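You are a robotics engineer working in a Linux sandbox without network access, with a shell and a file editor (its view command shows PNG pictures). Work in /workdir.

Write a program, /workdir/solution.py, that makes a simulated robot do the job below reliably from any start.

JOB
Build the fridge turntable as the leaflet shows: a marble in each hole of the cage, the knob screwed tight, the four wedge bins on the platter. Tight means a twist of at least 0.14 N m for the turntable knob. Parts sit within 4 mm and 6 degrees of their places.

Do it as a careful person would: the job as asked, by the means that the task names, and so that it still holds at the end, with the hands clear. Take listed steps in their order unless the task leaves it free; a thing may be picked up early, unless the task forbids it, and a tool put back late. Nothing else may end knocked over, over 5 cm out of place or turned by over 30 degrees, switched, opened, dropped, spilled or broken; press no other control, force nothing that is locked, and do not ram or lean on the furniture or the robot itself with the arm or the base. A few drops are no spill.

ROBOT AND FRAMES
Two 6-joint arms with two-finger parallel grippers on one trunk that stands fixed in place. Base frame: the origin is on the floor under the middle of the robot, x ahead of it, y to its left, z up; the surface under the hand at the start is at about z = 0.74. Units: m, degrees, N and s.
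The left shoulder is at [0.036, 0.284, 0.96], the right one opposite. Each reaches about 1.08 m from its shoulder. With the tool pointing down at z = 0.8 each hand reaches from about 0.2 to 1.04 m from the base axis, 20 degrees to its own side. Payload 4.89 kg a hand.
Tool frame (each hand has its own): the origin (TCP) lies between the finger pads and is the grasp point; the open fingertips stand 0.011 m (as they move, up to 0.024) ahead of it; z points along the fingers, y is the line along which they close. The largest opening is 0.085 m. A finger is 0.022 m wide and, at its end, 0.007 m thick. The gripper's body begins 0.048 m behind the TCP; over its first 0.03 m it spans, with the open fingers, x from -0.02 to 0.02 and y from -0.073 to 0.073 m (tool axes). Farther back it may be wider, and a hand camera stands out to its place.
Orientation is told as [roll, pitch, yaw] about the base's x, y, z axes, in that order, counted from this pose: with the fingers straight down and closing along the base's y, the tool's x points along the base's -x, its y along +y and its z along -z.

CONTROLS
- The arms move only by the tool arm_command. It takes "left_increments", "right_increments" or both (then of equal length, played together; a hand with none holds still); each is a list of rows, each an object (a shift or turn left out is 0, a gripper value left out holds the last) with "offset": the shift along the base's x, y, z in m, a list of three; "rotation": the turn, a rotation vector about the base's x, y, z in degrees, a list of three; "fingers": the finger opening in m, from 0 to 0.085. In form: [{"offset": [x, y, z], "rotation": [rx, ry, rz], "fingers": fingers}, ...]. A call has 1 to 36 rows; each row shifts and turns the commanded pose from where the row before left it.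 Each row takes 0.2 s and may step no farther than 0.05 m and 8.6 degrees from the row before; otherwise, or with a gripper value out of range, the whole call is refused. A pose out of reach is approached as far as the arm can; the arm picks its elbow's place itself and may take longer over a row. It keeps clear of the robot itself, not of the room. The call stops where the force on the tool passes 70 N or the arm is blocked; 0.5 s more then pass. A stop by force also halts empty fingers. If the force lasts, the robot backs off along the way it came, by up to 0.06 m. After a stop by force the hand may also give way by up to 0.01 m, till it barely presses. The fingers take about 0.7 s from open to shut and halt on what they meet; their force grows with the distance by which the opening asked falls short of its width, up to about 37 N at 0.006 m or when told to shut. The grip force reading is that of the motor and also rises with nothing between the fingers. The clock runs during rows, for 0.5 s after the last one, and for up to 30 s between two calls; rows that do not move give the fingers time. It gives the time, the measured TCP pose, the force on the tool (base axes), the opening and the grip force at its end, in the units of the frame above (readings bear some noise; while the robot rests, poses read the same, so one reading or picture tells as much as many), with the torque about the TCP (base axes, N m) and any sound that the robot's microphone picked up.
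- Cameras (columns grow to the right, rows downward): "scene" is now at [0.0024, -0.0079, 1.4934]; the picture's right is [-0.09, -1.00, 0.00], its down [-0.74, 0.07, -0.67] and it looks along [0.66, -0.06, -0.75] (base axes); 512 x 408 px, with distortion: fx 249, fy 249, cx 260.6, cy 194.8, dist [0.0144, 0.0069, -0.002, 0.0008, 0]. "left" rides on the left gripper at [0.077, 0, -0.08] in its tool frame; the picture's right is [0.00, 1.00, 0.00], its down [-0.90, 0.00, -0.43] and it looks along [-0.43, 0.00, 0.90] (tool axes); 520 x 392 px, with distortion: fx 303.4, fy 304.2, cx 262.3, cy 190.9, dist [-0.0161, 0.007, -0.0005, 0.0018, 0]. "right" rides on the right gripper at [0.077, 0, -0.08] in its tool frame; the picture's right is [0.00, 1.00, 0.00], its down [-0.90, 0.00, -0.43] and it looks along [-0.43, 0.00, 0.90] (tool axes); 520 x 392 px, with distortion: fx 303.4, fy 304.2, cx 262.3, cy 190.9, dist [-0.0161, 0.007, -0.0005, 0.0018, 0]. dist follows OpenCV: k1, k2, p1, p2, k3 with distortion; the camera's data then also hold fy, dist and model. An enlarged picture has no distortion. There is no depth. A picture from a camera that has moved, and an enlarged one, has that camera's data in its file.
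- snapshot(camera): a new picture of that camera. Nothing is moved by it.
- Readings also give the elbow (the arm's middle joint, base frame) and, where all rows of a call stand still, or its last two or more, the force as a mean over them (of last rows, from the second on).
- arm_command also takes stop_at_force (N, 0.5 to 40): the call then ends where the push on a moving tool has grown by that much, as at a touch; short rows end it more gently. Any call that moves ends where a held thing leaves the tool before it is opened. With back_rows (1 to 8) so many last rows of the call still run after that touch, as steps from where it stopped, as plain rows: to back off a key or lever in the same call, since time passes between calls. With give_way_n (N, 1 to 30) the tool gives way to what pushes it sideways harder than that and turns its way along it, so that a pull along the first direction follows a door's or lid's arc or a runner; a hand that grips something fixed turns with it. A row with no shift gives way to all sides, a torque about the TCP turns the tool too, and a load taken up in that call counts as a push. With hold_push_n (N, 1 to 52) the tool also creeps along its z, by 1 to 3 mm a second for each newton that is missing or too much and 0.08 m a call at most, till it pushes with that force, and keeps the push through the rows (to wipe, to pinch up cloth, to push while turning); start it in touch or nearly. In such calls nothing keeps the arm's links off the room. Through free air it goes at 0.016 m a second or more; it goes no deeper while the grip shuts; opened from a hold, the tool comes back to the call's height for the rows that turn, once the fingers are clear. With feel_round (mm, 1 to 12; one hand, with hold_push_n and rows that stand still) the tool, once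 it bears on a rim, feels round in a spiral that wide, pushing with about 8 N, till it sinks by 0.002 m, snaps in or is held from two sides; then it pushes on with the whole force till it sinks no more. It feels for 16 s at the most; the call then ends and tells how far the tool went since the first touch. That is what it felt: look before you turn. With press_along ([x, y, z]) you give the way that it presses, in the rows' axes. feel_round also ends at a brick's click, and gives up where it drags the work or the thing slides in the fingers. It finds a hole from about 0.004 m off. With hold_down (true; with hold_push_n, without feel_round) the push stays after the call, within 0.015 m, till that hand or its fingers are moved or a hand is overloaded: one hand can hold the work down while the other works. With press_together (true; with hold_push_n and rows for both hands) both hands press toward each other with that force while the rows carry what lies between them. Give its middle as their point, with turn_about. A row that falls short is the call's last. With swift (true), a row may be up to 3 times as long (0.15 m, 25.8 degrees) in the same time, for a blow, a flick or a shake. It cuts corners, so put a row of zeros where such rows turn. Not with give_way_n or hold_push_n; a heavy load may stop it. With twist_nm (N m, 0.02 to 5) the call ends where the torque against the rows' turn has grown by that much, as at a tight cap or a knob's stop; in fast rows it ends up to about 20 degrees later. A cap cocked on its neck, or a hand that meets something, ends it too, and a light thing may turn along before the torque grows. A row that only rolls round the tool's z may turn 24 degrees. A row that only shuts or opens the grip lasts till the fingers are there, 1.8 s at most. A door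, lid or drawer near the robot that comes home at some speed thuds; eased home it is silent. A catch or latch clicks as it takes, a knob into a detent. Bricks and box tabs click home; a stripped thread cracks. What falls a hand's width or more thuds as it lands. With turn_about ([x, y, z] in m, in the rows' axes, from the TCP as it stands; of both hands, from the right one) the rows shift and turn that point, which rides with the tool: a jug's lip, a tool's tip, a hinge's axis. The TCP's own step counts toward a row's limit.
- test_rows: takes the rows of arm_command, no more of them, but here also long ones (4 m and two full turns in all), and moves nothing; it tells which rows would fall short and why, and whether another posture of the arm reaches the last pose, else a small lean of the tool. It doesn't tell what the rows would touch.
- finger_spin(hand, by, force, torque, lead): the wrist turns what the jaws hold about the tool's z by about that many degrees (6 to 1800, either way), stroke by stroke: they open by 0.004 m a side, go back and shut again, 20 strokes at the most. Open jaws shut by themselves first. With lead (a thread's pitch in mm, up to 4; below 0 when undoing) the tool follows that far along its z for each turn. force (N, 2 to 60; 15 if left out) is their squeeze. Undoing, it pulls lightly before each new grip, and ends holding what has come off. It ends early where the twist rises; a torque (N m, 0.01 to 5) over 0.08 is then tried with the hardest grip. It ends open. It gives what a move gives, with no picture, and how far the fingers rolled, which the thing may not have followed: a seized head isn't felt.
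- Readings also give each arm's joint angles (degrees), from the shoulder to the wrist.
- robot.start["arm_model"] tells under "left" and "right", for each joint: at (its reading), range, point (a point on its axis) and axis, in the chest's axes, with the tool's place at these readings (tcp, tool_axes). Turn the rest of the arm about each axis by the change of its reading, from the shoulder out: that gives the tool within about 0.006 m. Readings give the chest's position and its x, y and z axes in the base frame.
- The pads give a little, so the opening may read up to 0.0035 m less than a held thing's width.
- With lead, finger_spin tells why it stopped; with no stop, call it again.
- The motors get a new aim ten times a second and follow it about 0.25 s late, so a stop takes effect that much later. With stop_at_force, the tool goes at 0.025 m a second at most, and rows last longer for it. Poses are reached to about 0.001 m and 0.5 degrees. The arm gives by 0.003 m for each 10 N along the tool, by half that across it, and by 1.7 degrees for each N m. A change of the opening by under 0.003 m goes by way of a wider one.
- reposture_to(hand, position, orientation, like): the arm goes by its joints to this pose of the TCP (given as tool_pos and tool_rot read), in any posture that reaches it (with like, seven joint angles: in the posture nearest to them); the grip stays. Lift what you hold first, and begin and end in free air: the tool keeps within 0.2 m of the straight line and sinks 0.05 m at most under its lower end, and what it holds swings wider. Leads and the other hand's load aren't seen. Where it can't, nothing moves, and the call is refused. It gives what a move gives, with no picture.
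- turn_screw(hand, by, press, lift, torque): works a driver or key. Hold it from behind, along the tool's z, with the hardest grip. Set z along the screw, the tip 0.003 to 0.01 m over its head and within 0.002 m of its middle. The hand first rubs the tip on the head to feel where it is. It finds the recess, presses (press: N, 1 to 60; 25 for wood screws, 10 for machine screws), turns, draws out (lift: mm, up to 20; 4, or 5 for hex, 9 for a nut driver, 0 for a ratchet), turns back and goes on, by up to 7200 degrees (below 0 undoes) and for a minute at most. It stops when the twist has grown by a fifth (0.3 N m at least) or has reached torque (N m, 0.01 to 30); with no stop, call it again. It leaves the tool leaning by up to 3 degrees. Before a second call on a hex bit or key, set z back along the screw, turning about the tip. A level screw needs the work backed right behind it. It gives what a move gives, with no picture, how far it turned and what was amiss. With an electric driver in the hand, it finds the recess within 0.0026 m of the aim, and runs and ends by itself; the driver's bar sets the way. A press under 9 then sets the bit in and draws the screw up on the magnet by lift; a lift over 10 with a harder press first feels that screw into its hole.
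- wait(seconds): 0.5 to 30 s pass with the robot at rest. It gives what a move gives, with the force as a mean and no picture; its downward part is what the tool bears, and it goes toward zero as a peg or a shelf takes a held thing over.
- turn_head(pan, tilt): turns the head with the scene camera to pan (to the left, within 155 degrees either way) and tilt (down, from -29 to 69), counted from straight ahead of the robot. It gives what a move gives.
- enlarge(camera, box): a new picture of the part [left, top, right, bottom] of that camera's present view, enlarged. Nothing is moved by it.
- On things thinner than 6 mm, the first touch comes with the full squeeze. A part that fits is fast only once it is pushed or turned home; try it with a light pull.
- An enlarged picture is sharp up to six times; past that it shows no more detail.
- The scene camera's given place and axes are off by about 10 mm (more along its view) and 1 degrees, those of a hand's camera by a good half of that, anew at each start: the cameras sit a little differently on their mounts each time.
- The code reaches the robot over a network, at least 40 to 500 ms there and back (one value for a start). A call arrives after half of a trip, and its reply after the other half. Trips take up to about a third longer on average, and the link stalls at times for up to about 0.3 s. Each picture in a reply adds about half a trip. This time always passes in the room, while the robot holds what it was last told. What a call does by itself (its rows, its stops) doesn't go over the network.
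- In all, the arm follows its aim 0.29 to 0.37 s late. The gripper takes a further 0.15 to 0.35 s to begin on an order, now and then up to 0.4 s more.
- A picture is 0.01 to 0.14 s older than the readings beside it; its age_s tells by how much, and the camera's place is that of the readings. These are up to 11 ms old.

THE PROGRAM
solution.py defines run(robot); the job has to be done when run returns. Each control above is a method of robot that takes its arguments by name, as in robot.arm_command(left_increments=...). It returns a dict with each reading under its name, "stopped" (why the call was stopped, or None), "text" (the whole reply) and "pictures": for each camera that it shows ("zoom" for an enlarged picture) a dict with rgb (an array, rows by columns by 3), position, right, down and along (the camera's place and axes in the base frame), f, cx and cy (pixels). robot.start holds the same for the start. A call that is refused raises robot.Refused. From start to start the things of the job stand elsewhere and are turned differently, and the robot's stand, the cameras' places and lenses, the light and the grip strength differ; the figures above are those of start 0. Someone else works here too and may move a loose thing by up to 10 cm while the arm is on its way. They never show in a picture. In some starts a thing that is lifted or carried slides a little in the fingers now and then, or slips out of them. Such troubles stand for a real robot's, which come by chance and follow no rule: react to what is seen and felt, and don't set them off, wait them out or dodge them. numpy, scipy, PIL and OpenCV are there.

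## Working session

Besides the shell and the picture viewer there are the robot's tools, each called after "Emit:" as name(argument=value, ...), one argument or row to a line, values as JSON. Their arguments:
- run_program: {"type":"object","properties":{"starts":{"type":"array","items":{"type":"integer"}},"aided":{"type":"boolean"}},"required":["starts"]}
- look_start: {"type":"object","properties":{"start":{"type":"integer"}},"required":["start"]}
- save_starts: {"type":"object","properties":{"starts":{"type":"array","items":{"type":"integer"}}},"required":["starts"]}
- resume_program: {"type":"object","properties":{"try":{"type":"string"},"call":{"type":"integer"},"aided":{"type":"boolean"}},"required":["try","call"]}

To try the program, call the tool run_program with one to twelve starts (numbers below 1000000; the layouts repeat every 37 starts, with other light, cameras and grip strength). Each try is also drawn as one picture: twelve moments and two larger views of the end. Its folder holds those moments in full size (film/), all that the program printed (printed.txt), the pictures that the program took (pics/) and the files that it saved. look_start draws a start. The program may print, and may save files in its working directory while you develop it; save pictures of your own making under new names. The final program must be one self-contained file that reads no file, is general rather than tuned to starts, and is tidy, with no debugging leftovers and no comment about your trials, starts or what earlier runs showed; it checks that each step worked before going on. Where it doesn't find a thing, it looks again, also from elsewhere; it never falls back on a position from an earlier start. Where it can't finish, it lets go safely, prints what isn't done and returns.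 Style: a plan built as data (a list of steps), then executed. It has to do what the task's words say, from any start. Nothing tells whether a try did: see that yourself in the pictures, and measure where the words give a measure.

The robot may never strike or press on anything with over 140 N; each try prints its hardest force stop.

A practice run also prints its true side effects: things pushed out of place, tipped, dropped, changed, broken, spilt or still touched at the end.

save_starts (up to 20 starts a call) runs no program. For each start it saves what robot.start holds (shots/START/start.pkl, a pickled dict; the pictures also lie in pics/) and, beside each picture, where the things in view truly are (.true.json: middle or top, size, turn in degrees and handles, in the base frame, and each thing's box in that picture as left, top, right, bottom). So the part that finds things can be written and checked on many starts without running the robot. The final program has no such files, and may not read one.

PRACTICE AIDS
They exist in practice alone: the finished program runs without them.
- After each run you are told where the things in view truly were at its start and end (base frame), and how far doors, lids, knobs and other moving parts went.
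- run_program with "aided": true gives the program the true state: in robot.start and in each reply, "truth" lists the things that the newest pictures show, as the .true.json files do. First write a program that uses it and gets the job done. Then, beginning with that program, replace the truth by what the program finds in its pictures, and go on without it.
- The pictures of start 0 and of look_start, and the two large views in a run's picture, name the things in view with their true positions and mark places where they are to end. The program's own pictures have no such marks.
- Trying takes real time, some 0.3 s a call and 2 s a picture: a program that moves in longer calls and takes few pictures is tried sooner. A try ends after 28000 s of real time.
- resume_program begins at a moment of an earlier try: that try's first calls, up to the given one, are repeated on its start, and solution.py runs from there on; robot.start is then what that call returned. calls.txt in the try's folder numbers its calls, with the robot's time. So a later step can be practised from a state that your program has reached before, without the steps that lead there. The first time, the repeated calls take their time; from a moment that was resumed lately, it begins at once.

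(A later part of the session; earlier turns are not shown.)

```bash
cd /workdir && ls && wc -l src/*.py dev/*.py && cat src/10_head.py src/20_kinds.py src/30_arm.py
```

```text
build.sh
dev
pics
runs
shots
solution.py
src
start0
view
   90 src/10_head.py
  135 src/20_kinds.py
  174 src/30_arm.py
  256 src/40_vision.py
  281 src/50_bench.py
  374 src/60_job.py
   50 src/90_plan.py
   58 dev/cal0.py
   46 dev/collect.py
   29 dev/cols.py
   61 dev/debug.py
   16 dev/lay.py
   20 dev/lib.py
   52 dev/meas.py
   38 dev/mini.py
   15 dev/mont.py
   82 dev/proto.py
   33 dev/t1.py
   40 dev/t2.py
    9 dev/t3.py
 1859 total
"""Builds the marble turntable: cage, eight marbles, platter, spacer, knob, four wedge bins.

The head camera finds the parts roughly. The hand cameras, calibrated on the cage, measure them on
the table and again in the fingers. Every step is checked by sight and touch and redone if it failed.
Lengths are in metres, angles in degrees, poses are 4 x 4 matrices in the base frame.
"""
import itertools
from dataclasses import dataclass
from functools import cached_property, lru_cache

import cv2
import numpy as np
from scipy import ndimage
from scipy.optimize import least_squares
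from scipy.spatial import ConvexHull
from scipy.spatial.transform import Rotation


class Setback(Exception):
    """An attempt went wrong in a way that another attempt may mend."""


class Lost(Setback):
    """The carried part has left the fingers."""


# ---------------------------------------------------------------------------------- geometry

def shift(x=0.0, y=0.0, z=0.0):
    pose = np.eye(4)
    pose[:3, 3] = x, y, z
    return pose


def turn(x=0.0, y=0.0, z=0.0):
    pose = np.eye(4)
    pose[:3, :3] = cv2.Rodrigues(np.radians([float(x), float(y), float(z)]))[0]
    return pose


def about(point, rotation):
    return shift(*point) @ rotation @ shift(*-np.asarray(point))


def apply(pose, points):
    return np.asarray(points) @ pose[:3, :3].T + pose[:3, 3]


def unit(v):
    return v / np.maximum(np.linalg.norm(v, axis=-1, keepdims=True), 1e-12)


def wrap(angle, period=360.0):
    return (angle + period / 2) % period - period / 2


def bearing(v):
    return np.degrees(np.arctan2(v[1], v[0]))


def apart(a, b):
    """Level distance between two points."""
    return float(np.hypot(a[0] - b[0], a[1] - b[1]))


def swing(a, b):
    """The shortest rotation vector that takes direction a to direction b."""
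    axis = np.cross(a, b)
    return unit(axis) * np.degrees(np.arctan2(np.linalg.norm(axis), np.dot(a, b)))


def tilt_of(pose):
    return float(np.degrees(np.arccos(np.clip(pose[2, 2], -1, 1))))


def arc(radius, z=0.0, count=48, start=0.0, end=360.0):
    angles = np.radians(np.linspace(start, end, count + 1))
    return np.c_[radius * np.cos(angles), radius * np.sin(angles), np.full(count + 1, z)]


UP = np.array([0.0, 0.0, 1.0])
FINGERS_DOWN = np.diag([-1.0, 1.0, -1.0, 1.0])
inverse = np.linalg.inv


def attitude(yaw, pitch=0.0):
    """A tool orientation: pitched about its closing axis, then turned about the vertical."""
    return turn(z=yaw) @ turn(y=pitch) @ FINGERS_DOWN


# ---------------------------------------------------------------------------------- the parts
# A part's frame lies on its underside, on the turntable's axis; a marble's in its middle.

MARBLE_RADIUS = 0.010
HOLES = arc(0.058, count=8)[:8]
POST_TOP = 0.103
THREAD_PITCH_MM = 1.5
BIN_RADIUS, BIN_INSET, BIN_WALL, BIN_HEIGHT = 0.10475, 0.00375, 0.003, 0.055
SEAT = {"cage": 0.010, "marble": 0.020, "platter": 0.030, "spacer": 0.080, "knob": 0.093, "bin": 0.034}


def edge(curve, facing=None):
    """Rows of point, direction and the normal of the face that shows it (else: the wall's)."""
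    along = unit(np.diff(curve, axis=0))
    normal = np.cross(along, UP) if facing is None else np.tile(facing, (len(along), 1))
    return np.stack([(curve[1:] + curve[:-1]) / 2, along, normal], axis=1)


def ring(radius, z, count=48, wall=0, centre=(0.0, 0.0, 0.0)):
    """A round edge: of a top face, or at the foot of an outer (1) or inner (-1) wall."""
    curve = arc(radius / np.cos(np.pi / count), z, count) + centre
    return edge(curve[::wall], None) if wall else edge(curve, UP)


def wedge(inset, radius, corner, z):
    """A bin's outline: a quarter disc with its point cut off."""
    start = np.degrees(np.arcsin(inset / radius))
    bow = arc(radius, z, 30, start, 90 - start)
    a, b = (inset, corner, z), (corner, inset, z)
    return np.vstack([bow, np.linspace(bow[-1], a, 17)[1:], np.linspace(a, b, 7)[1:],
                      np.linspace(b, bow[0], 17)[1:]])


def oblong(depth, width):
    return np.array([(1, -1, 0), (1, 1, 0), (-1, 1, 0), (-1, -1, 0)]) * (depth / 2, width / 2, 0)


def prism(outline, top):
    return np.vstack([outline, outline * (1, 1, 0) + top * UP])


def drum(radius, top, bottom=0.0):
    return prism(arc(radius, bottom, 20)[:-1], top)


@dataclass(eq=False)
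class Kind:
    colour: str
    footprint: np.ndarray
    levels: tuple           # heights at which it fills its footprint
    solids: list            # corner points of convex pieces
    edges: list = ()
    period: float = 0.0     # the turn after which it looks the same; 0 if it is round
    width: float = 0.0      # between the pads when it is held
    count: int = 1

    @cached_property
    def planes(self):
        return [np.unique(ConvexHull(solid).equations.round(6), axis=0) for solid in self.solids]

    @cached_property
    def corners(self):
        return np.vstack(self.solids)

    @cached_property
    def middle(self):
        return (self.solids[0].min(axis=0) + self.solids[0].max(axis=0)) / 2

    @cached_property
    def size(self):
        return float(np.linalg.norm(self.solids[0] - self.middle, axis=1).max())


BIN_OUTLINE = wedge(BIN_INSET, BIN_RADIUS, 0.025, 0.0)
RIBS = [edge(apply(turn(z=yaw), np.linspace((0.022, y, 0.012), (0.102, y, 0.012), 15)), UP)
        for yaw in (0, 90, 180, 270) for y in (-0.0015, 0.0015)]
KINDS = {
    "leaflet": Kind("grey", oblong(0.193, 0.42), (0.0,),
                    [np.vstack([oblong(0.193, 0.42), oblong(0.004, 0.42) + 0.265 * UP])], period=180),
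    "board": Kind("brown", oblong(0.084, 0.156), (0.009,), [prism(oblong(0.084, 0.156), 0.009)],
                  period=180),
    "base": Kind("grey", arc(0.085), (0.002, 0.014), [drum(0.086, 0.014), drum(0.008, POST_TOP)],
                 [ring(0.0848, 0.014, 80), ring(0.0808, 0.014, 80)]),
    "cage": Kind("orange", arc(0.076), (0.0, 0.007), [drum(0.077, 0.007), drum(0.017, 0.018)],
                 [ring(0.076, 0.007, 64), ring(0.017, 0.018, 32)]
                 + [ring(0.0111, 0.007, 20, centre=hole) for hole in HOLES],
                 period=45, width=0.034),
    "marble": Kind("blue", arc(MARBLE_RADIUS), (0.006, 0.014), [drum(0.010, 0.010, -0.010)],
                   [ring(MARBLE_RADIUS, 0.0, 60)], width=0.020, count=8),
    "platter": Kind("grey", arc(0.110), (0.003, 0.020), [drum(0.111, 0.020), drum(0.016, 0.050)],
                    [ring(0.110, 0.020, 90), ring(0.107, 0.020, 90), ring(0.016, 0.050, 40),
                     ring(0.007, 0.050, 20)] + RIBS, period=90, width=0.031),
    "spacer": Kind("black", arc(0.014), (0.001, 0.012), [drum(0.014, 0.012)],
                   [ring(0.014, 0.012), ring(0.014, 0.0, wall=1), ring(0.007, 0.012, 24)], width=0.028),
    "knob": Kind("teal", arc(0.018), (0.015, 0.029), [drum(0.018, 0.030, 0.015), drum(0.011, 0.015)],
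                 [ring(0.0176, 0.029), ring(0.0176, 0.015, wall=1)], width=0.036),
    "bin": Kind("green", BIN_OUTLINE, (0.003, BIN_HEIGHT), [prism(BIN_OUTLINE[::2], BIN_HEIGHT)],
                [edge(BIN_OUTLINE + BIN_HEIGHT * UP, UP), edge(BIN_OUTLINE),
                 edge(wedge(BIN_INSET + BIN_WALL, BIN_RADIUS - BIN_WALL, 0.0281, BIN_HEIGHT), UP)],
                period=360, width=0.004, count=4),
}


@dataclass(eq=False)
class Thing:
    kind: str
    pose: np.ndarray
    fitted: bool = False    # it is part of the turntable by now

    @property
    def origin(self):
        return self.pose[:3, 3]

    @property
    def middle(self):
        return apply(self.pose, KINDS[self.kind].middle)

    def distance(self, points):
        """From each point to this thing; below 0 inside it."""
        local = apply(inverse(self.pose), points)
        return np.min([(local @ planes[:, :3].T + planes[:, 3]).max(axis=-1)
                       for planes in KINDS[self.kind].planes], axis=0)


def clearance(points, things, enough=0.03):
    """The least distance from the points to the things, up to `enough`."""
    least = enough
    for thing in things:
        corners = apply(thing.pose, KINDS[thing.kind].corners)
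        near = ((points > corners.min(axis=0) - enough) & (points < corners.max(axis=0) + enough)).all(axis=1)
        if near.any():
            least = min(least, thing.distance(points[near]).min())
    return least


# ---------------------------------------------------------------------------------- the hands

WIDE_OPEN = 0.085
PAD_HALF_WIDTH = 0.011


def fingertip(opening):
    """How far the fingertips stand ahead of the TCP."""
    return 0.0243 - 0.057 + np.sqrt(0.057 ** 2 - (opening / 2 - 0.005) ** 2)


def hand_boxes(opening):
    """The hand as boxes (x, y and z ranges in the tool frame), the fingers' first."""
    half, tip = opening / 2, fingertip(opening)
    finger = [(PAD_HALF_WIDTH, (half, half + 0.007), (tip - 0.006, tip)),
              (PAD_HALF_WIDTH, (half, half + 0.014), (tip - 0.040, tip - 0.006)),
              (0.015, (half, half + 0.030), (tip - 0.062, tip - 0.040)),
              (0.020, (0.0, 0.050 + 0.55 * half), (-0.055, tip - 0.062)),
              (0.020, (0.0, 0.064 + 0.22 * half), (-0.085, -0.055))]
    boxes = [((-x, x), tuple(sorted((side * y[0], side * y[1]))), z)
             for x, y, z in finger for side in (-1, 1)]
    return boxes + [((-0.04, 0.04), (-0.04, 0.04), (-0.30, -0.085)),
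                    ((0.04, 0.105), (-0.025, 0.025), (-0.125, -0.07)),
                    ((-0.056, -0.03), (-0.02, 0.02), (-0.122, -0.08))]


@lru_cache(maxsize=None)
def hand_points(opening):
    """Points on the hand's surface, densest at the fingertips."""
    points = []
    for box in hand_boxes(opening):
        spacing = 0.006 if box[2][1] > 0 else 0.012 if box[2][1] > -0.06 else 0.022
        grid = np.array(list(itertools.product(
            *(np.linspace(a, b, int(np.ceil((b - a) / spacing)) + 1) for a, b in box))))
        points.append(grid[np.isclose(grid[:, :, None], np.array(box)).any(axis=(1, 2))])
    return np.vstack(points)


class Arm:
    """One arm: what it can reach, its moves and what it holds."""

    def __init__(self, robot, name):
        self.robot, self.name = robot, name
        self.reading = robot.start
        self.aim = self.pose
        self.load = None
        self.mount_error = None
        model = robot.start["arm_model"][name]
        chest = np.array(robot.start["chest position"])
        point, axis = np.array(model["point"]) + chest, np.array(model["axis"])
        tcp = np.array(model["tcp"]) + chest
        self.root = point[0]
        self.side = np.sign(self.root[1])
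        self.sideways = (point[5] - point[0]) @ axis[1]
        self.wrist_link = np.linalg.norm(np.cross(point[6] - point[5], axis[6]))
        self.tool_length = abs((tcp - point[5]) @ axis[6])
        self.stretch = sum(np.linalg.norm(np.cross(point[b] - point[a], axis[1]))
                           for a, b in ((1, 3), (3, 4)))
        self.camera = inverse(self.pose) @ camera_pose(robot.start["pictures"][name])
        self.home = shift(0.44, 0.58 * self.side, 1.08) @ attitude(20 * self.side)

    @property
    def pose(self):
        pose = shift(*self.reading[self.name + "_tool_pos"])
        angles = self.reading[self.name + "_tool_rot"]
        pose[:3, :3] = Rotation.from_euler("xyz", angles, degrees=True).as_matrix()
        return pose @ FINGERS_DOWN

    @property
    def opening(self):
        return float(np.clip(round(self.reading[self.name + "_width"], 3), 0.0, WIDE_OPEN))

    def heading(self, point):
        """The bearing of the arm's plane when the wrist stands over this point."""
        distance = max(apart(point, self.root), 0.2)
        return bearing(point[:2] - self.root[:2]) - np.degrees(np.arcsin(self.sideways / distance))

    def posture(self, pose):
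        """The distance from shoulder to wrist, and the last joint's angle, at this tool pose."""
        along, ahead = pose[:3, 2], -pose[:3, 0]
        wrist = pose[:3, 3] - self.tool_length * along
        normal = turn(z=self.heading(wrist))[:3, 1]
        link = unit(np.cross(along, normal))
        span = np.linalg.norm(np.cross(wrist - self.wrist_link * link - self.root, normal))
        return span, np.degrees(np.arctan2(np.cross(ahead, link) @ along, link @ ahead))

    def reaches(self, pose):
        span, roll = self.posture(pose)
        return 0.2 < span < self.stretch - 0.012 and abs(roll) < 160

    def line(self, start, goal):
        """A straight path as a function of 0..1 that keeps the wrist in range, and its whole turn."""
        ends = []
        for pose in (start, goal):
            lean = swing(-UP, pose[:3, 2])
            yaw = bearing(-(turn(*-lean) @ pose)[:3, 0])
            near = self.heading(pose[:3, 3]) + self.posture(pose)[1]
            ends.append(np.r_[pose[:3, 3], lean, near + wrap(yaw - near)])

        def at(share):
            v = ends[0] + share * (ends[1] - ends[0])
            return shift(*v[:3]) @ turn(*v[3:6]) @ attitude(v[6])

        change = ends[1] - ends[0]
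        return at, np.linalg.norm(change[3:6]) + abs(change[6])

    def command(self, rows, **options):
        self.reading = self.robot.arm_command(**{self.name + "_increments": rows}, **options)
        return self.reading["stopped"]

    def move(self, *goals, step=0.04, touch=None, fingers=None):
        """Goes through the goals on straight lines. Tells whether a push of `touch` N ended it."""
        poses = [self.aim]
        for goal in goals:
            at, angle = self.line(poses[-1], goal)
            need = max(np.linalg.norm(goal[:3, 3] - poses[-1][:3, 3]) / step, angle / 8.0)
            if need > 1e-3:
                count = int(np.ceil(need))
                pace = np.ones(count) if touch else np.r_[0.4, np.ones(count), 0.5, 0.15]
                poses += [at(share) for share in np.cumsum(pace) / pace.sum()]
        options = {"stop_at_force": touch} if touch else {}
        for first in range(0, len(poses) - 1, 36):
            part = poses[first:first + 37]
            rows = [{"offset": (b[:3, 3] - a[:3, 3]).tolist(),
                     "rotation": Rotation.from_matrix(b[:3, :3] @ a[:3, :3].T).as_rotvec(True).tolist()}
                    for a, b in zip(part, part[1:])]
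            if fingers is not None and abs(fingers - self.opening) > 0.003:
                rows[0]["fingers"] = fingers
            stopped = self.command(rows, **options)
            now = self.pose
            self.aim = part[-1]
            astray = (np.linalg.norm(now[:3, 3] - self.aim[:3, 3]) > 0.006
                      or np.abs(now[:3, :3] - self.aim[:3, :3]).max() > 0.04)
            if stopped or astray:
                self.aim = now
            self.check_load()
            if touch and stopped:
                return True
            if stopped or astray:
                raise Setback(f"the {self.name} arm did not get there: {stopped or 'it fell short'}")
        return False

    def settle(self, goal, tolerance=0.0006):
        """Goes to a pose nearby and trims off what the joints' play leaves."""
        self.move(goal, step=0.015)
        for _ in range(4):
            error = goal[:3, 3] - self.pose[:3, 3]
            if np.linalg.norm(error[:2]) < tolerance:
                break
            self.move(shift(*0.7 * error) @ self.aim)

    def rise(self, height, step=0.015):
        self.move(shift(z=height) @ self.aim, step=step)

    def lower(self, depth, step=0.0015, touch=4.0):
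        """Goes down until it feels a push. Tells how much of the depth is left."""
        floor = self.pose[2, 3] - depth
        self.move(shift(z=-depth) @ self.aim, step=step, touch=touch)
        return self.pose[2, 3] - floor

    def grip(self, opening):
        self.load = None
        self.command([{"fingers": float(opening)}])

    def rest(self, seconds=0.5):
        self.reading = self.robot.wait(seconds=seconds)
        self.check_load()

    def check_load(self):
        if self.load and self.opening < KINDS[self.load.kind].width * 0.4:
            kind, self.load = self.load.kind, None
            raise Lost(f"the {kind} slipped out of the {self.name} hand")
```

```bash
cd /workdir && cat src/40_vision.py
```

```text
# ---------------------------------------------------------------------------------- seeing

MAP_CELL = 0.002
MAP_CORNER = np.array([0.2, -0.9])
MAP_SIZE = (550, 900)


def camera_pose(picture):
    pose = shift(*picture["position"])
    u, _, v = np.linalg.svd(np.array([picture["right"], picture["down"], picture["along"]]).T)
    pose[:3, :3] = u @ v
    return pose


def nudge(six):
    return shift(*six[:3]) @ turn(*six[3:6])


class View:
    """A picture, freed of distortion, with its camera. Colours are told against the table's."""

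    def __init__(self, picture, mount_error=None, table_tone=None):
        self.lens = np.array([[picture["f"], 0, picture["cx"]],
                              [0, picture.get("fy", picture["f"]), picture["cy"]], [0, 0, 1.0]])
        self.rgb = np.ascontiguousarray(picture["rgb"]).astype(np.float32)
        self.size = self.rgb.shape[1::-1]
        if np.any(picture.get("dist", 0)):
            maps = cv2.initUndistortRectifyMap(self.lens, np.array(picture["dist"], float), None,
                                               self.lens, self.size, cv2.CV_32FC1)
            self.rgb = cv2.remap(self.rgb, *maps, cv2.INTER_LINEAR, borderMode=cv2.BORDER_REPLICATE)
        self.told_pose = camera_pose(picture)
        self.pose = self.told_pose if mount_error is None else self.told_pose @ nudge(mount_error)
        self.table_tone = table_tone
        self.clear = np.zeros(self.rgb.shape[:2], np.uint8)
        self.clear[3:-3, 3:-3] = 1

    @property
    def eye(self):
        return self.pose[:3, 3]

    def project(self, points):
        local = (points - self.eye) @ self.pose[:3, :3] @ self.lens.T
        return local[..., :2] / np.maximum(local[..., 2:], 0.005)

    def cast(self, pixels, z):
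        rays = np.c_[pixels, np.ones(len(pixels))] @ inverse(self.lens).T @ self.pose[:3, :3].T
        return self.eye + rays * (z - self.eye[2]) / rays[:, 2:]

    def hide(self, corners):
        """Marks what lies behind this convex body as not seen."""
        cv2.fillConvexPoly(self.clear, cv2.convexHull(self.project(corners).round().astype(np.int32)), 0)

    @staticmethod
    def sample(image, pixels):
        """The image at an array (rows by columns by 2) of pixels; 0 outside."""
        return cv2.remap(image.astype(np.float32, copy=False), pixels.astype(np.float32), None, cv2.INTER_LINEAR)

    def sees(self, points):
        return self.sample(self.clear, self.project(points)[None])[0] > 0.99

    def from_above(self, image, z):
        """The image laid on the level plane at height z, in the map's cells (rows are y)."""
        plane = np.array([[MAP_CELL, 0, 0], [0, MAP_CELL, 0], np.r_[MAP_CORNER, z] - self.eye]).T
        to_pixels = self.lens @ self.pose[:3, :3].T @ plane
        laid = cv2.warpPerspective(image.astype(np.float32), to_pixels, MAP_SIZE,
                                   flags=cv2.INTER_LINEAR | cv2.WARP_INVERSE_MAP)
        rows, columns = np.ogrid[:MAP_SIZE[1], :MAP_SIZE[0]]
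        laid[to_pixels[2, 0] * columns + to_pixels[2, 1] * rows + to_pixels[2, 2] <= 0] = 0
        return laid

    @cached_property
    def tone(self):
        """Logarithms of red to green, blue to green and brightness."""
        rgb = cv2.GaussianBlur(self.rgb, (0, 0), 0.7) + 8
        return np.log(np.dstack([rgb[..., 0] / rgb[..., 1], rgb[..., 2] / rgb[..., 1], rgb.mean(axis=2)]))

    @cached_property
    def colours(self):
        red, blue, light = np.moveaxis(self.tone - self.table_tone, 2, 0)
        return {"table": (np.abs(red) < 0.07) & (np.abs(blue) < 0.09) & (light > -0.6),
                "brown": (red - blue > 0.085) & (red < 0.24),
                "orange": (red > 0.24) & (blue < -0.12),
                "grey": (blue - red > 0.18) & (blue > 0.11) & (red > -0.28) & (light > -1.1),
                "black": (light < -0.85) & (red > -0.28) & (red < 0.1) & (blue > -0.02) & (blue < 0.45),
                "blue": (blue > 0.42) & (blue > -0.55 * red) & (red < -0.2),
                "teal": (red < -0.62) & (blue > 0.15) & (blue < -0.5 * red),
                "green": (red < -0.24) & (red > -0.8) & (blue < 0.19)}

    @cached_property
    def slopes(self):
        smooth = cv2.GaussianBlur(self.rgb, (0, 0), 0.9)
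        smooth = np.sqrt(smooth + 10) * 23
        return [cv2.Sobel(smooth, cv2.CV_32F, *order) / 8 for order in ((1, 0), (0, 1))]

    @cached_property
    def grain(self):
        """Each pixel's edge direction as a doubled angle; its length nears 1 on a clear edge."""
        gx, gy = self.slopes
        xx, yy, xy = (gx * gx).sum(axis=2), (gy * gy).sum(axis=2), (gx * gy).sum(axis=2)
        return np.dstack([xx - yy, 2 * xy]) * (self.clear / (xx + yy + 50))[..., None]


@lru_cache(maxsize=None)
def stencil(name, yaw):
    """Weights that reward a part's colour just inside its footprint and punish it just outside."""
    kind = KINDS[name]
    band = 3 if kind.size < 0.03 else 5
    outline = apply(turn(z=yaw), kind.footprint - kind.middle)[:, :2] / MAP_CELL
    half = int(np.abs(outline).max()) + band + 2
    cells = np.dstack(np.mgrid[-half:half + 1, -half:half + 1][::-1])
    planes = ConvexHull(outline).equations
    outside = (cells @ planes[:, :2].T + planes[:, 2]).max(axis=2)
    inner, outer = (outside <= 0) & (outside > -band), (outside > 1) & (outside < band + 1)
    return (inner / inner.sum() - outer / outer.sum()).astype(np.float32) / 2


def spot(views, name, floor, within=1.0, least=0.5):
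    """Finds things of one kind that stand at the height `floor`, by colour and footprint; best first."""
    kind = KINDS[name]
    votes, voters = 0.0, 0.0
    for view in views:
        heights = [floor + level for level in kind.levels]
        filled = np.min([view.from_above(view.colours[kind.colour], z) for z in heights], axis=0)
        seen = np.min([view.from_above(view.clear, z) for z in heights], axis=0) * within
        votes, voters = votes + (2 * filled - 1) * seen, voters + seen
    evidence = (votes / np.maximum(voters, 1)).astype(np.float32)
    x, y, width, height = cv2.boundingRect((evidence > 0).astype(np.uint8))
    if not width:
        return []
    left, top = max(x - 12, 0), max(y - 12, 0)
    evidence = evidence[top:y + height + 12, left:x + width + 12]
    yaws = {"bin": range(0, 360, 8), "board": range(0, 180, 5), "leaflet": range(-30, 31, 2)}.get(name, [0])
    scores = np.array([cv2.filter2D(evidence, -1, stencil(name, yaw), borderType=cv2.BORDER_CONSTANT)
                       for yaw in yaws])
    best = scores.max(axis=0)
    things = []
    while best.max() > least and len(things) < 30:
        row, column = np.unravel_index(best.argmax(), best.shape)
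        middle = MAP_CORNER + MAP_CELL * np.array([left + column, top + row])
        pose = (shift(*middle, floor - kind.corners[:, 2].min()) @ turn(z=yaws[scores[:, row, column].argmax()])
                @ shift(*-kind.middle[:2]))
        things.append(Thing(name, pose))
        cv2.circle(best, (int(column), int(row)), int(1.15 * kind.size / MAP_CELL), -1.0, -1)
    return things


def shown_edges(view, name, pose):
    """The part's edge points that face the camera (in its own frame) and their normals in the picture."""
    points, along, facing = np.moveaxis(np.vstack(KINDS[name].edges), 1, 0)
    eye = apply(inverse(pose), view.eye)
    if name == "marble":
        towards = turn(*swing(UP, unit(eye)))
        points, along, facing = (apply(towards, rows) for rows in (points, along, facing))
    shown = (unit(eye - points) * facing).sum(axis=1) > 0.08
    points, along = points[shown], along[shown]
    run = unit(view.project(apply(pose, points + 1e-4 * along)) - view.project(apply(pose, points)))
    return points, run[:, ::-1] * (1, -1)


def match_edges(view, name, pose, reach):
    """Pairs model points with picture edges up to `reach` pixels off. Also gives the share paired."""
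    points, normals = shown_edges(view, name, pose)
    offsets = np.arange(-reach - 0.1, reach + 0.15, 0.1)
    pixels = view.project(apply(pose, points))[:, None] + offsets[:, None] * normals[:, None]
    gx, gy = (view.sample(slope, pixels) for slope in view.slopes)
    strength = np.linalg.norm(gx * normals[:, None, :1] + gy * normals[:, None, 1:], axis=2)
    strength = ndimage.gaussian_filter1d(strength, 5, axis=1, mode="nearest")
    peak = strength.argmax(axis=1)
    seen = view.sample(view.clear, pixels).min(axis=1) > 0.99
    good = seen & (peak > 0) & (peak < len(offsets) - 1) & (strength.max(axis=1) > 3.5)
    return points[good], pixels[good, peak[good]], normals[good], good.sum() / max(seen.sum(), 15)


def edge_misses(view, pose, match):
    points, pixels, normals, _ = match
    return ((view.project(apply(pose, points)) - pixels) * normals).sum(axis=1)


def fit(view, name, guess, spans, frame=None):
    """Fits a part's edges to a picture. Gives its pose and the share of its edges that were found.

    `spans` tells how far it may lie from the guess: three shifts and three turns along the axes of
    `frame` (the base's axes at the part's middle if left out).
    """
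    spans = np.array(spans, float)
    free = np.flatnonzero(spans)
    if frame is None:
        frame = shift(*apply(guess, KINDS[name].middle))
    in_frame = inverse(frame) @ guess

    def poses(shares):
        six = np.zeros((len(shares), 6))
        six[:, free] = shares * spans[free]
        moves = np.tile(np.eye(4), (len(six), 1, 1))
        moves[:, :3, :3] = Rotation.from_rotvec(six[:, 3:], degrees=True).as_matrix()
        moves[:, :3, 3] = six[:, :3]
        return frame @ moves @ in_frame

    def pixels(shares, points):
        tried = poses(shares)
        return view.project(points @ tried[:, :3, :3].transpose(0, 2, 1) + tried[:, None, :3, 3])

    def lattice(counts, blur):
        axes = [np.arange(-n, n + 1) * blur / r for n, r in zip(counts, reach)]
        return np.array(list(itertools.product(*axes)))

    points, normals = shown_edges(view, name, guess)
    moved = pixels(0.1 * np.eye(len(free)), points) - view.project(apply(guess, points))
    reach = 10 * np.abs((moved * normals).sum(axis=2)).max(axis=1) + 1e-6
    blur = 1.5
    while np.prod(2 * np.round(reach / blur) + 1) > 2500:
        blur *= 1.15
    tried = lattice(np.round(reach / blur), blur)
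    while True:
        grain = view.sample(cv2.GaussianBlur(view.grain, (0, 0), 0.6 * blur), pixels(tried, points))
        doubled = np.c_[normals[:, 0] ** 2 - normals[:, 1] ** 2, 2 * normals[:, 0] * normals[:, 1]]
        best = tried[np.argsort(-np.einsum("tpk,pk->t", grain, doubled))[:8]]
        points, normals = shown_edges(view, name, poses(best[:1])[0])
        if blur < 1.2:
            break
        blur *= 0.6
        tried = (best[:, None] + lattice((reach > blur).astype(int), blur)).reshape(-1, len(free))
    share = best[0]
    for window in (2.5, 2.0, 2.0):
        match = match_edges(view, name, poses(share[None])[0], window)
        share = least_squares(lambda s: np.r_[edge_misses(view, poses(s[None])[0], match), 0.5 * s],
                              share, loss="soft_l1", f_scale=0.5).x
    return poses(share[None])[0], match[3]


def solve_mount(views, poses):
    """A camera's mounting error, from its views of the cage and the pose that each view suggests.

    Gives the error, the cage's true pose and the least share of its edges that a view bears out.
    """
    first = poses[0]
    yaw = bearing(first[:3, 0])
    poses = [pose @ turn(z=45 * round((yaw - bearing(pose[:3, 0])) / 45)) for pose in poses]

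    def place(x):
        for view in views:
            view.pose = view.told_pose @ nudge(x)
        return shift(*x[6:9]) @ turn(z=x[9])

    def misses(x):
        cage = place(x)
        return np.concatenate([edge_misses(view, cage, match) for view, match in zip(views, matches)])

    x = np.r_[np.zeros(6), first[:3, 3], yaw]
    for _ in range(3):
        matches = [match_edges(view, "cage", pose, 2.0) for view, pose in zip(views, poses)]
        x = least_squares(misses, x, loss="soft_l1", f_scale=0.5, x_scale="jac").x
        poses = [place(x)] * len(views)
    return x[:6], poses[0], min(match[3] for match in matches)
```

```bash
cd /workdir && cat src/50_bench.py
```

```text
# ---------------------------------------------------------------------------------- the bench

NOMINAL_TABLE = 0.74
LOOSE_KINDS = ("base", "cage", "platter", "bin", "knob", "spacer", "marble")
CUBE = np.array(list(itertools.product((-1, 1), repeat=3)), float)
CALIBRATION_VIEWS = [(0, -25, 0.28), (75, 25, 0.28), (145, 0, 0.33), (0, 25, 0.30), (-75, 0, 0.28),
                     (-145, 20, 0.30)]


class Bench:
    """What the robot knows of the table, how it looks at it and how it gets about over it."""

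    def __init__(self, robot):
        self.robot = robot
        self.arms = [Arm(robot, "left"), Arm(robot, "right")]
        self.table = NOMINAL_TABLE
        self.table_map = None
        self.table_tones = {}
        self.head_error = np.zeros(6)
        self.things = []

    def loose(self, name):
        return [thing for thing in self.things if thing.kind == name and not thing.fitted]

    def fitted(self, name):
        return [thing for thing in self.things if thing.kind == name and thing.fitted]

    def without(self, *things):
        return [thing for thing in self.things if thing not in things]

    def other(self, arm):
        return self.arms[arm is self.arms[0]]

    # ---- pictures

    def view(self, arm, around=None):
        """A picture from a hand's camera: all of it, or enlarged around some points."""
        if around is None:
            picture = self.robot.snapshot(camera=arm.name)["pictures"][arm.name]
        else:
            whole = View(self.robot.start["pictures"][arm.name])
            whole.pose = arm.pose @ arm.camera
            picture = self.enlarged(arm.name, whole, around)
        view = View(picture, arm.mount_error, self.table_tones[arm.name])
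        margin = 0.008 if arm.mount_error is None else 0.0007
        for box in hand_boxes(arm.opening)[:8]:
            view.hide(apply(arm.pose, np.array(list(itertools.product(*box))) + margin * CUBE))
        return view

    def enlarged(self, camera, whole, points):
        pixels = np.clip(whole.project(points), 0, whole.size)
        half = np.maximum(np.ptp(pixels, axis=0) / 2, np.array(whole.size) / 8)
        middle = np.clip((pixels.min(axis=0) + pixels.max(axis=0)) / 2, half, whole.size - half)
        box = [int(value) for value in np.r_[middle - half, middle + half]]
        return self.robot.enlarge(camera=camera, box=box)["pictures"]["zoom"]

    def close_up(self, arm, thing, margin=0.012):
        corners = apply(thing.pose, KINDS[thing.kind].solids[0])
        return self.view(arm, (corners[:, None] + margin * CUBE).reshape(-1, 3))

    def learn_table(self, whole):
        """Finds the table's outline, and its colour in each camera."""
        def commonest_tone(view, region):
            seen = region & (view.from_above(view.clear, self.table) > 0.99)
            tones = view.from_above(view.tone, self.table)[seen]
            tone = np.median(tones, axis=0)
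            for radius in (0.15, 0.1, 0.06, 0.06):
                tone = np.median(tones[np.linalg.norm((tones - tone)[:, :2], axis=1) < radius], axis=0)
            return tone

        y, x = np.mgrid[:MAP_SIZE[1], :MAP_SIZE[0]] * MAP_CELL + MAP_CORNER[::-1, None, None]
        whole.table_tone = commonest_tone(whole, (x > 0.4) & (x < 0.9) & (np.abs(y) < 0.5))
        wood = ndimage.binary_opening(whole.from_above(whole.colours["table"], self.table) > 0.5, iterations=3)
        labels = ndimage.label(wood)[0]
        top = (labels == np.bincount(labels[wood]).argmax()).astype(np.uint8)
        cv2.fillConvexPoly(top, cv2.convexHull(cv2.findNonZero(top)), 1)
        self.table_map = cv2.erode(top, np.ones((11, 11), np.uint8)) > 0
        self.table_tones["scene"] = whole.table_tone
        for arm in self.arms:
            self.table_tones[arm.name] = commonest_tone(View(self.robot.start["pictures"][arm.name]),
                                                        self.table_map)

    # ---- finding things

    def hidden(self, eye, point, things):
        ray = point + np.arange(0.0, 0.5, 0.005)[:, None] * unit(eye - point)
        return clearance(ray, things) < 0

    def take_in(self, views):
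        """Brings the list of loose things up to date from views that share one standpoint."""
        eye = views[0].eye

        def in_sight(thing, margin):
            kind = KINDS[thing.kind]
            rim = apply(thing.pose, kind.solids[0] + margin * unit(kind.solids[0] - kind.middle))
            return np.any([view.sees(rim) for view in views], axis=0).mean()

        for name in LOOSE_KINDS:
            wanted = KINDS[name].count - len(self.fitted(name))
            screens = [thing for thing in self.things if thing.fitted or thing.kind == "leaflet"]
            found = [thing for thing in (spot(views, name, self.table, self.table_map) if wanted else [])
                     if in_sight(thing, 0.0) > 0.75 and not self.hidden(eye, thing.middle, screens)][:wanted]
            for old in self.loose(name):
                replaced = len(found) == wanted or any(apart(old.middle, new.middle) < 0.03 for new in found)
                if replaced or (in_sight(old, 0.025) == 1 and not self.hidden(eye, old.middle, self.without(old))):
                    self.things.remove(old)
            self.things += found

    def survey(self):
        """Looks the whole table over with the head camera, the arms out of the way."""
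        for arm in self.arms:
            self.park(arm)
        whole = View(self.robot.snapshot(camera="scene")["pictures"]["scene"], self.head_error)
        if self.table_map is None:
            self.learn_table(whole)
        views = []
        for x, y in itertools.product((0.5, 0.88), (-0.46, 0.0, 0.46)):
            patch = oblong(0.5, 0.6) + (x, y, self.table)
            view = View(self.enlarged("scene", whole, patch), self.head_error, self.table_tones["scene"])
            for arm in self.arms:
                inward = turn(z=arm.heading(arm.pose[:3, 3]))[:3, 1] * arm.sideways
                view.hide(np.vstack([arm.root + 0.09 * CUBE, arm.root + inward + 0.08 * CUBE]))
            views.append(view)
        for name, least in (("leaflet", 0.25), ("board", 0.45)):
            found = spot(views, name, self.table, self.table_map, least)[:1]
            if found:
                self.things = self.without(*self.loose(name)) + found
        self.take_in(views)
        return views[0]

    def align_head(self, view, pairs):
        """Corrects the head camera's mounting from pairs of where it saw a thing and where that truly is."""
        seen, true = (np.array(points) for points in zip(*pairs))
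        pixels = view.project(seen)
        usual = np.array([0.01, 0.01, 0.015, 1.0, 1.0, 1.0])

        def misses(shares):
            view.pose = view.told_pose @ nudge(shares * usual)
            return np.r_[(view.project(true) - pixels).ravel(), shares]

        self.head_error = least_squares(misses, np.zeros(6), loss="soft_l1").x * usual

    def sweep(self, name):
        """Searches the table with the hand cameras until a loose thing of this kind turns up."""
        for x, y in itertools.product((0.9, 0.68, 0.45), (-0.45, -0.15, 0.15, 0.45)):
            point = np.array([x, y, self.table])
            arm = self.nearest_arm(point)
            try:
                self.look_at(arm, point, 0.36)
            except Setback:
                continue
            self.take_in([self.view(arm)])
            if self.loose(name):
                return

    def find(self, name):
        """The loose things of a kind; searches anew where none is known."""
        if not self.loose(name):
            self.survey()
        if not self.loose(name):
            self.sweep(name)
        if not self.loose(name):
            raise Setback(f"no loose {name} is to be seen")
        return self.loose(name)

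    def inspect(self, arm, thing):
        """Looks closely where a loose thing was, and gives the nearest of its kind, measured."""
        name = thing.kind
        for _ in range(3):
            expected = thing.middle
            self.look_at(arm, expected, 0.27 + max(KINDS[name].size - 0.07, 0) * 2)
            self.things = self.without(thing)
            self.take_in([self.view(arm)])
            near = [other for other in self.loose(name) if apart(other.middle, expected) < 0.14]
            if not near:
                break
            thing = min(near, key=lambda other: apart(other.middle, expected))
            if apart(thing.middle, expected) < 0.035:
                self.measure(self.close_up(arm, thing), thing, arm.mount_error is not None)
                return thing
        raise Setback(f"the {name} is no longer where it was seen")

    def measure(self, view, thing, calibrated=True):
        """Makes a loose thing's pose exact. It lies flat on the table unless its edges say otherwise."""
        name = thing.kind
        spin = min(KINDS[name].period / 2, 45) if name != "bin" else 10
        if name == "marble":
            sight = shift(*thing.middle) @ turn(*swing(UP, unit(view.eye - thing.middle)))
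            pose, share = fit(view, name, thing.pose, (0.006, 0.006, 0.03, 0, 0, 0), sight)
            pose = self.rested_marble(view, pose[:3, 3])
        else:
            pose, share = fit(view, name, thing.pose, (0.01, 0.01, 0 if calibrated else 0.02, 0, 0, spin))
        if share < 0.55:
            raise Setback(f"the {name} does not lie as expected")
        thing.pose = pose

    def rested_marble(self, view, middle):
        """Slides a marble along the line of sight till it rests on what is under it."""
        pixel = view.project(middle[None])
        places = [view.cast(pixel, self.table + floor + MARBLE_RADIUS)[0] for floor in (0.0, 0.009)]
        boards = self.loose("board")
        depth = clearance(places[1][None] * (1, 1, 0) + (self.table + 0.0045) * UP, boards) if boards else 0.0
        on_board = depth < 0 if abs(depth) > 0.004 else middle[2] > (places[0][2] + places[1][2]) / 2
        return shift(*places[int(on_board)])

    def calibrate(self, arm, cage):
        """Finds how a hand camera sits on its mount by viewing the cage from all sides."""
        views, poses = [], []
        for yaw, pitch, distance in CALIBRATION_VIEWS:
            try:
                self.look_at(arm, cage.middle, distance, yaw, pitch)
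            except Setback:
                continue
            view = self.close_up(arm, cage, 0.02)
            for found in spot([view], "cage", cage.origin[2], least=0.25)[:1]:
                pose = fit(view, "cage", found.pose, (0.006, 0.006, 0.02, 0, 0, 23))[0]
                pose, share = fit(view, "cage", pose, (0.002, 0.002, 0.004, 2, 2, 2))
                if share > 0.7:
                    views.append(view)
                    poses.append(pose)
        if len(views) < 4:
            raise Setback("the cage was not seen from enough sides")
        error, pose, share = solve_mount(views, poses)
        if share < 0.7:
            raise Setback("the views of the cage do not agree")
        cage.pose = pose
        arm.mount_error = error
        arm.camera = arm.camera @ nudge(error)

    # ---- getting about

    def nearest_arm(self, point):
        """The arm that has it easiest; one that is already at work is slightly preferred."""
        return min(self.arms, key=lambda arm: apart(arm.root, point) + 0.03 * self.parked(arm))

    @staticmethod
    def parked(arm):
        return np.linalg.norm(arm.pose[:3, 3] - arm.home[:3, 3]) < 0.02

    def park(self, arm):
        if not self.parked(arm):
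            arm.move(*self.route(arm, arm.home))

    def route(self, arm, goal, opening=None):
        """Waypoints to a goal: up, across at the lowest height that clears everything, and down."""
        body = hand_points(max(arm.opening, opening or 0.0))
        if arm.load:
            body = np.vstack([body, apply(arm.load.pose, KINDS[arm.load.kind].corners)])
        for height in np.arange(BIN_HEIGHT + 0.012, 0.32, 0.012):
            ends = [shift(z=max(self.table + height - apply(pose, body)[:, 2].min(), 0)) @ pose
                    for pose in (arm.aim, goal)]
            at, angle = arm.line(*ends)
            count = int(max(apart(ends[0][:3, 3], ends[1][:3, 3]) / 0.012, angle / 8)) + 2
            path = [at(share) for share in np.linspace(0, 1, count)]
            gaps = [clearance(apply(pose, body), self.things) for pose in path]
            if min(gaps) > 0.011:
                return [*ends, goal]
        raise Setback(f"the {arm.name} arm has no clear way")

    def travel(self, arm, goal, opening=None):
        self.park(self.other(arm))
        arm.move(*self.route(arm, goal, opening), step=0.025 if arm.load else 0.045, fingers=opening)

    def look_at(self, arm, point, distance, yaw=0, pitch=8):
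        """Brings the hand camera to view a point, as nearly from the wished-for side as it can."""
        sight = arm.camera[:3, :3] @ unit(np.array([0.0, -0.17, 1.0]))
        screens = [thing for thing in self.things if thing.distance(point[None])[0] > 0.005]
        options = []
        for more_yaw, more_pitch in itertools.product(range(-90, 91, 30), (8, 0, -10, -20, -30, -40, -50)):
            pose = (shift(*point) @ attitude(arm.heading(point) + yaw + more_yaw, pitch + more_pitch)
                    @ shift(*(-distance * sight - arm.camera[:3, 3])))
            body = apply(pose, hand_points(WIDE_OPEN))
            if arm.reaches(pose) and body[:, 2].min() > self.table + 0.075 and clearance(body, self.things) > 0.025:
                blocked = self.hidden((pose @ arm.camera)[:3, 3], point, screens)
                options.append((abs(more_yaw) / 50 + abs(more_pitch) / 10 + 10 * blocked, pose))
        if not options:
            raise Setback(f"the {arm.name} camera cannot get a view")
        self.travel(arm, min(options, key=lambda option: option[0])[1], WIDE_OPEN)
        arm.rest()
```

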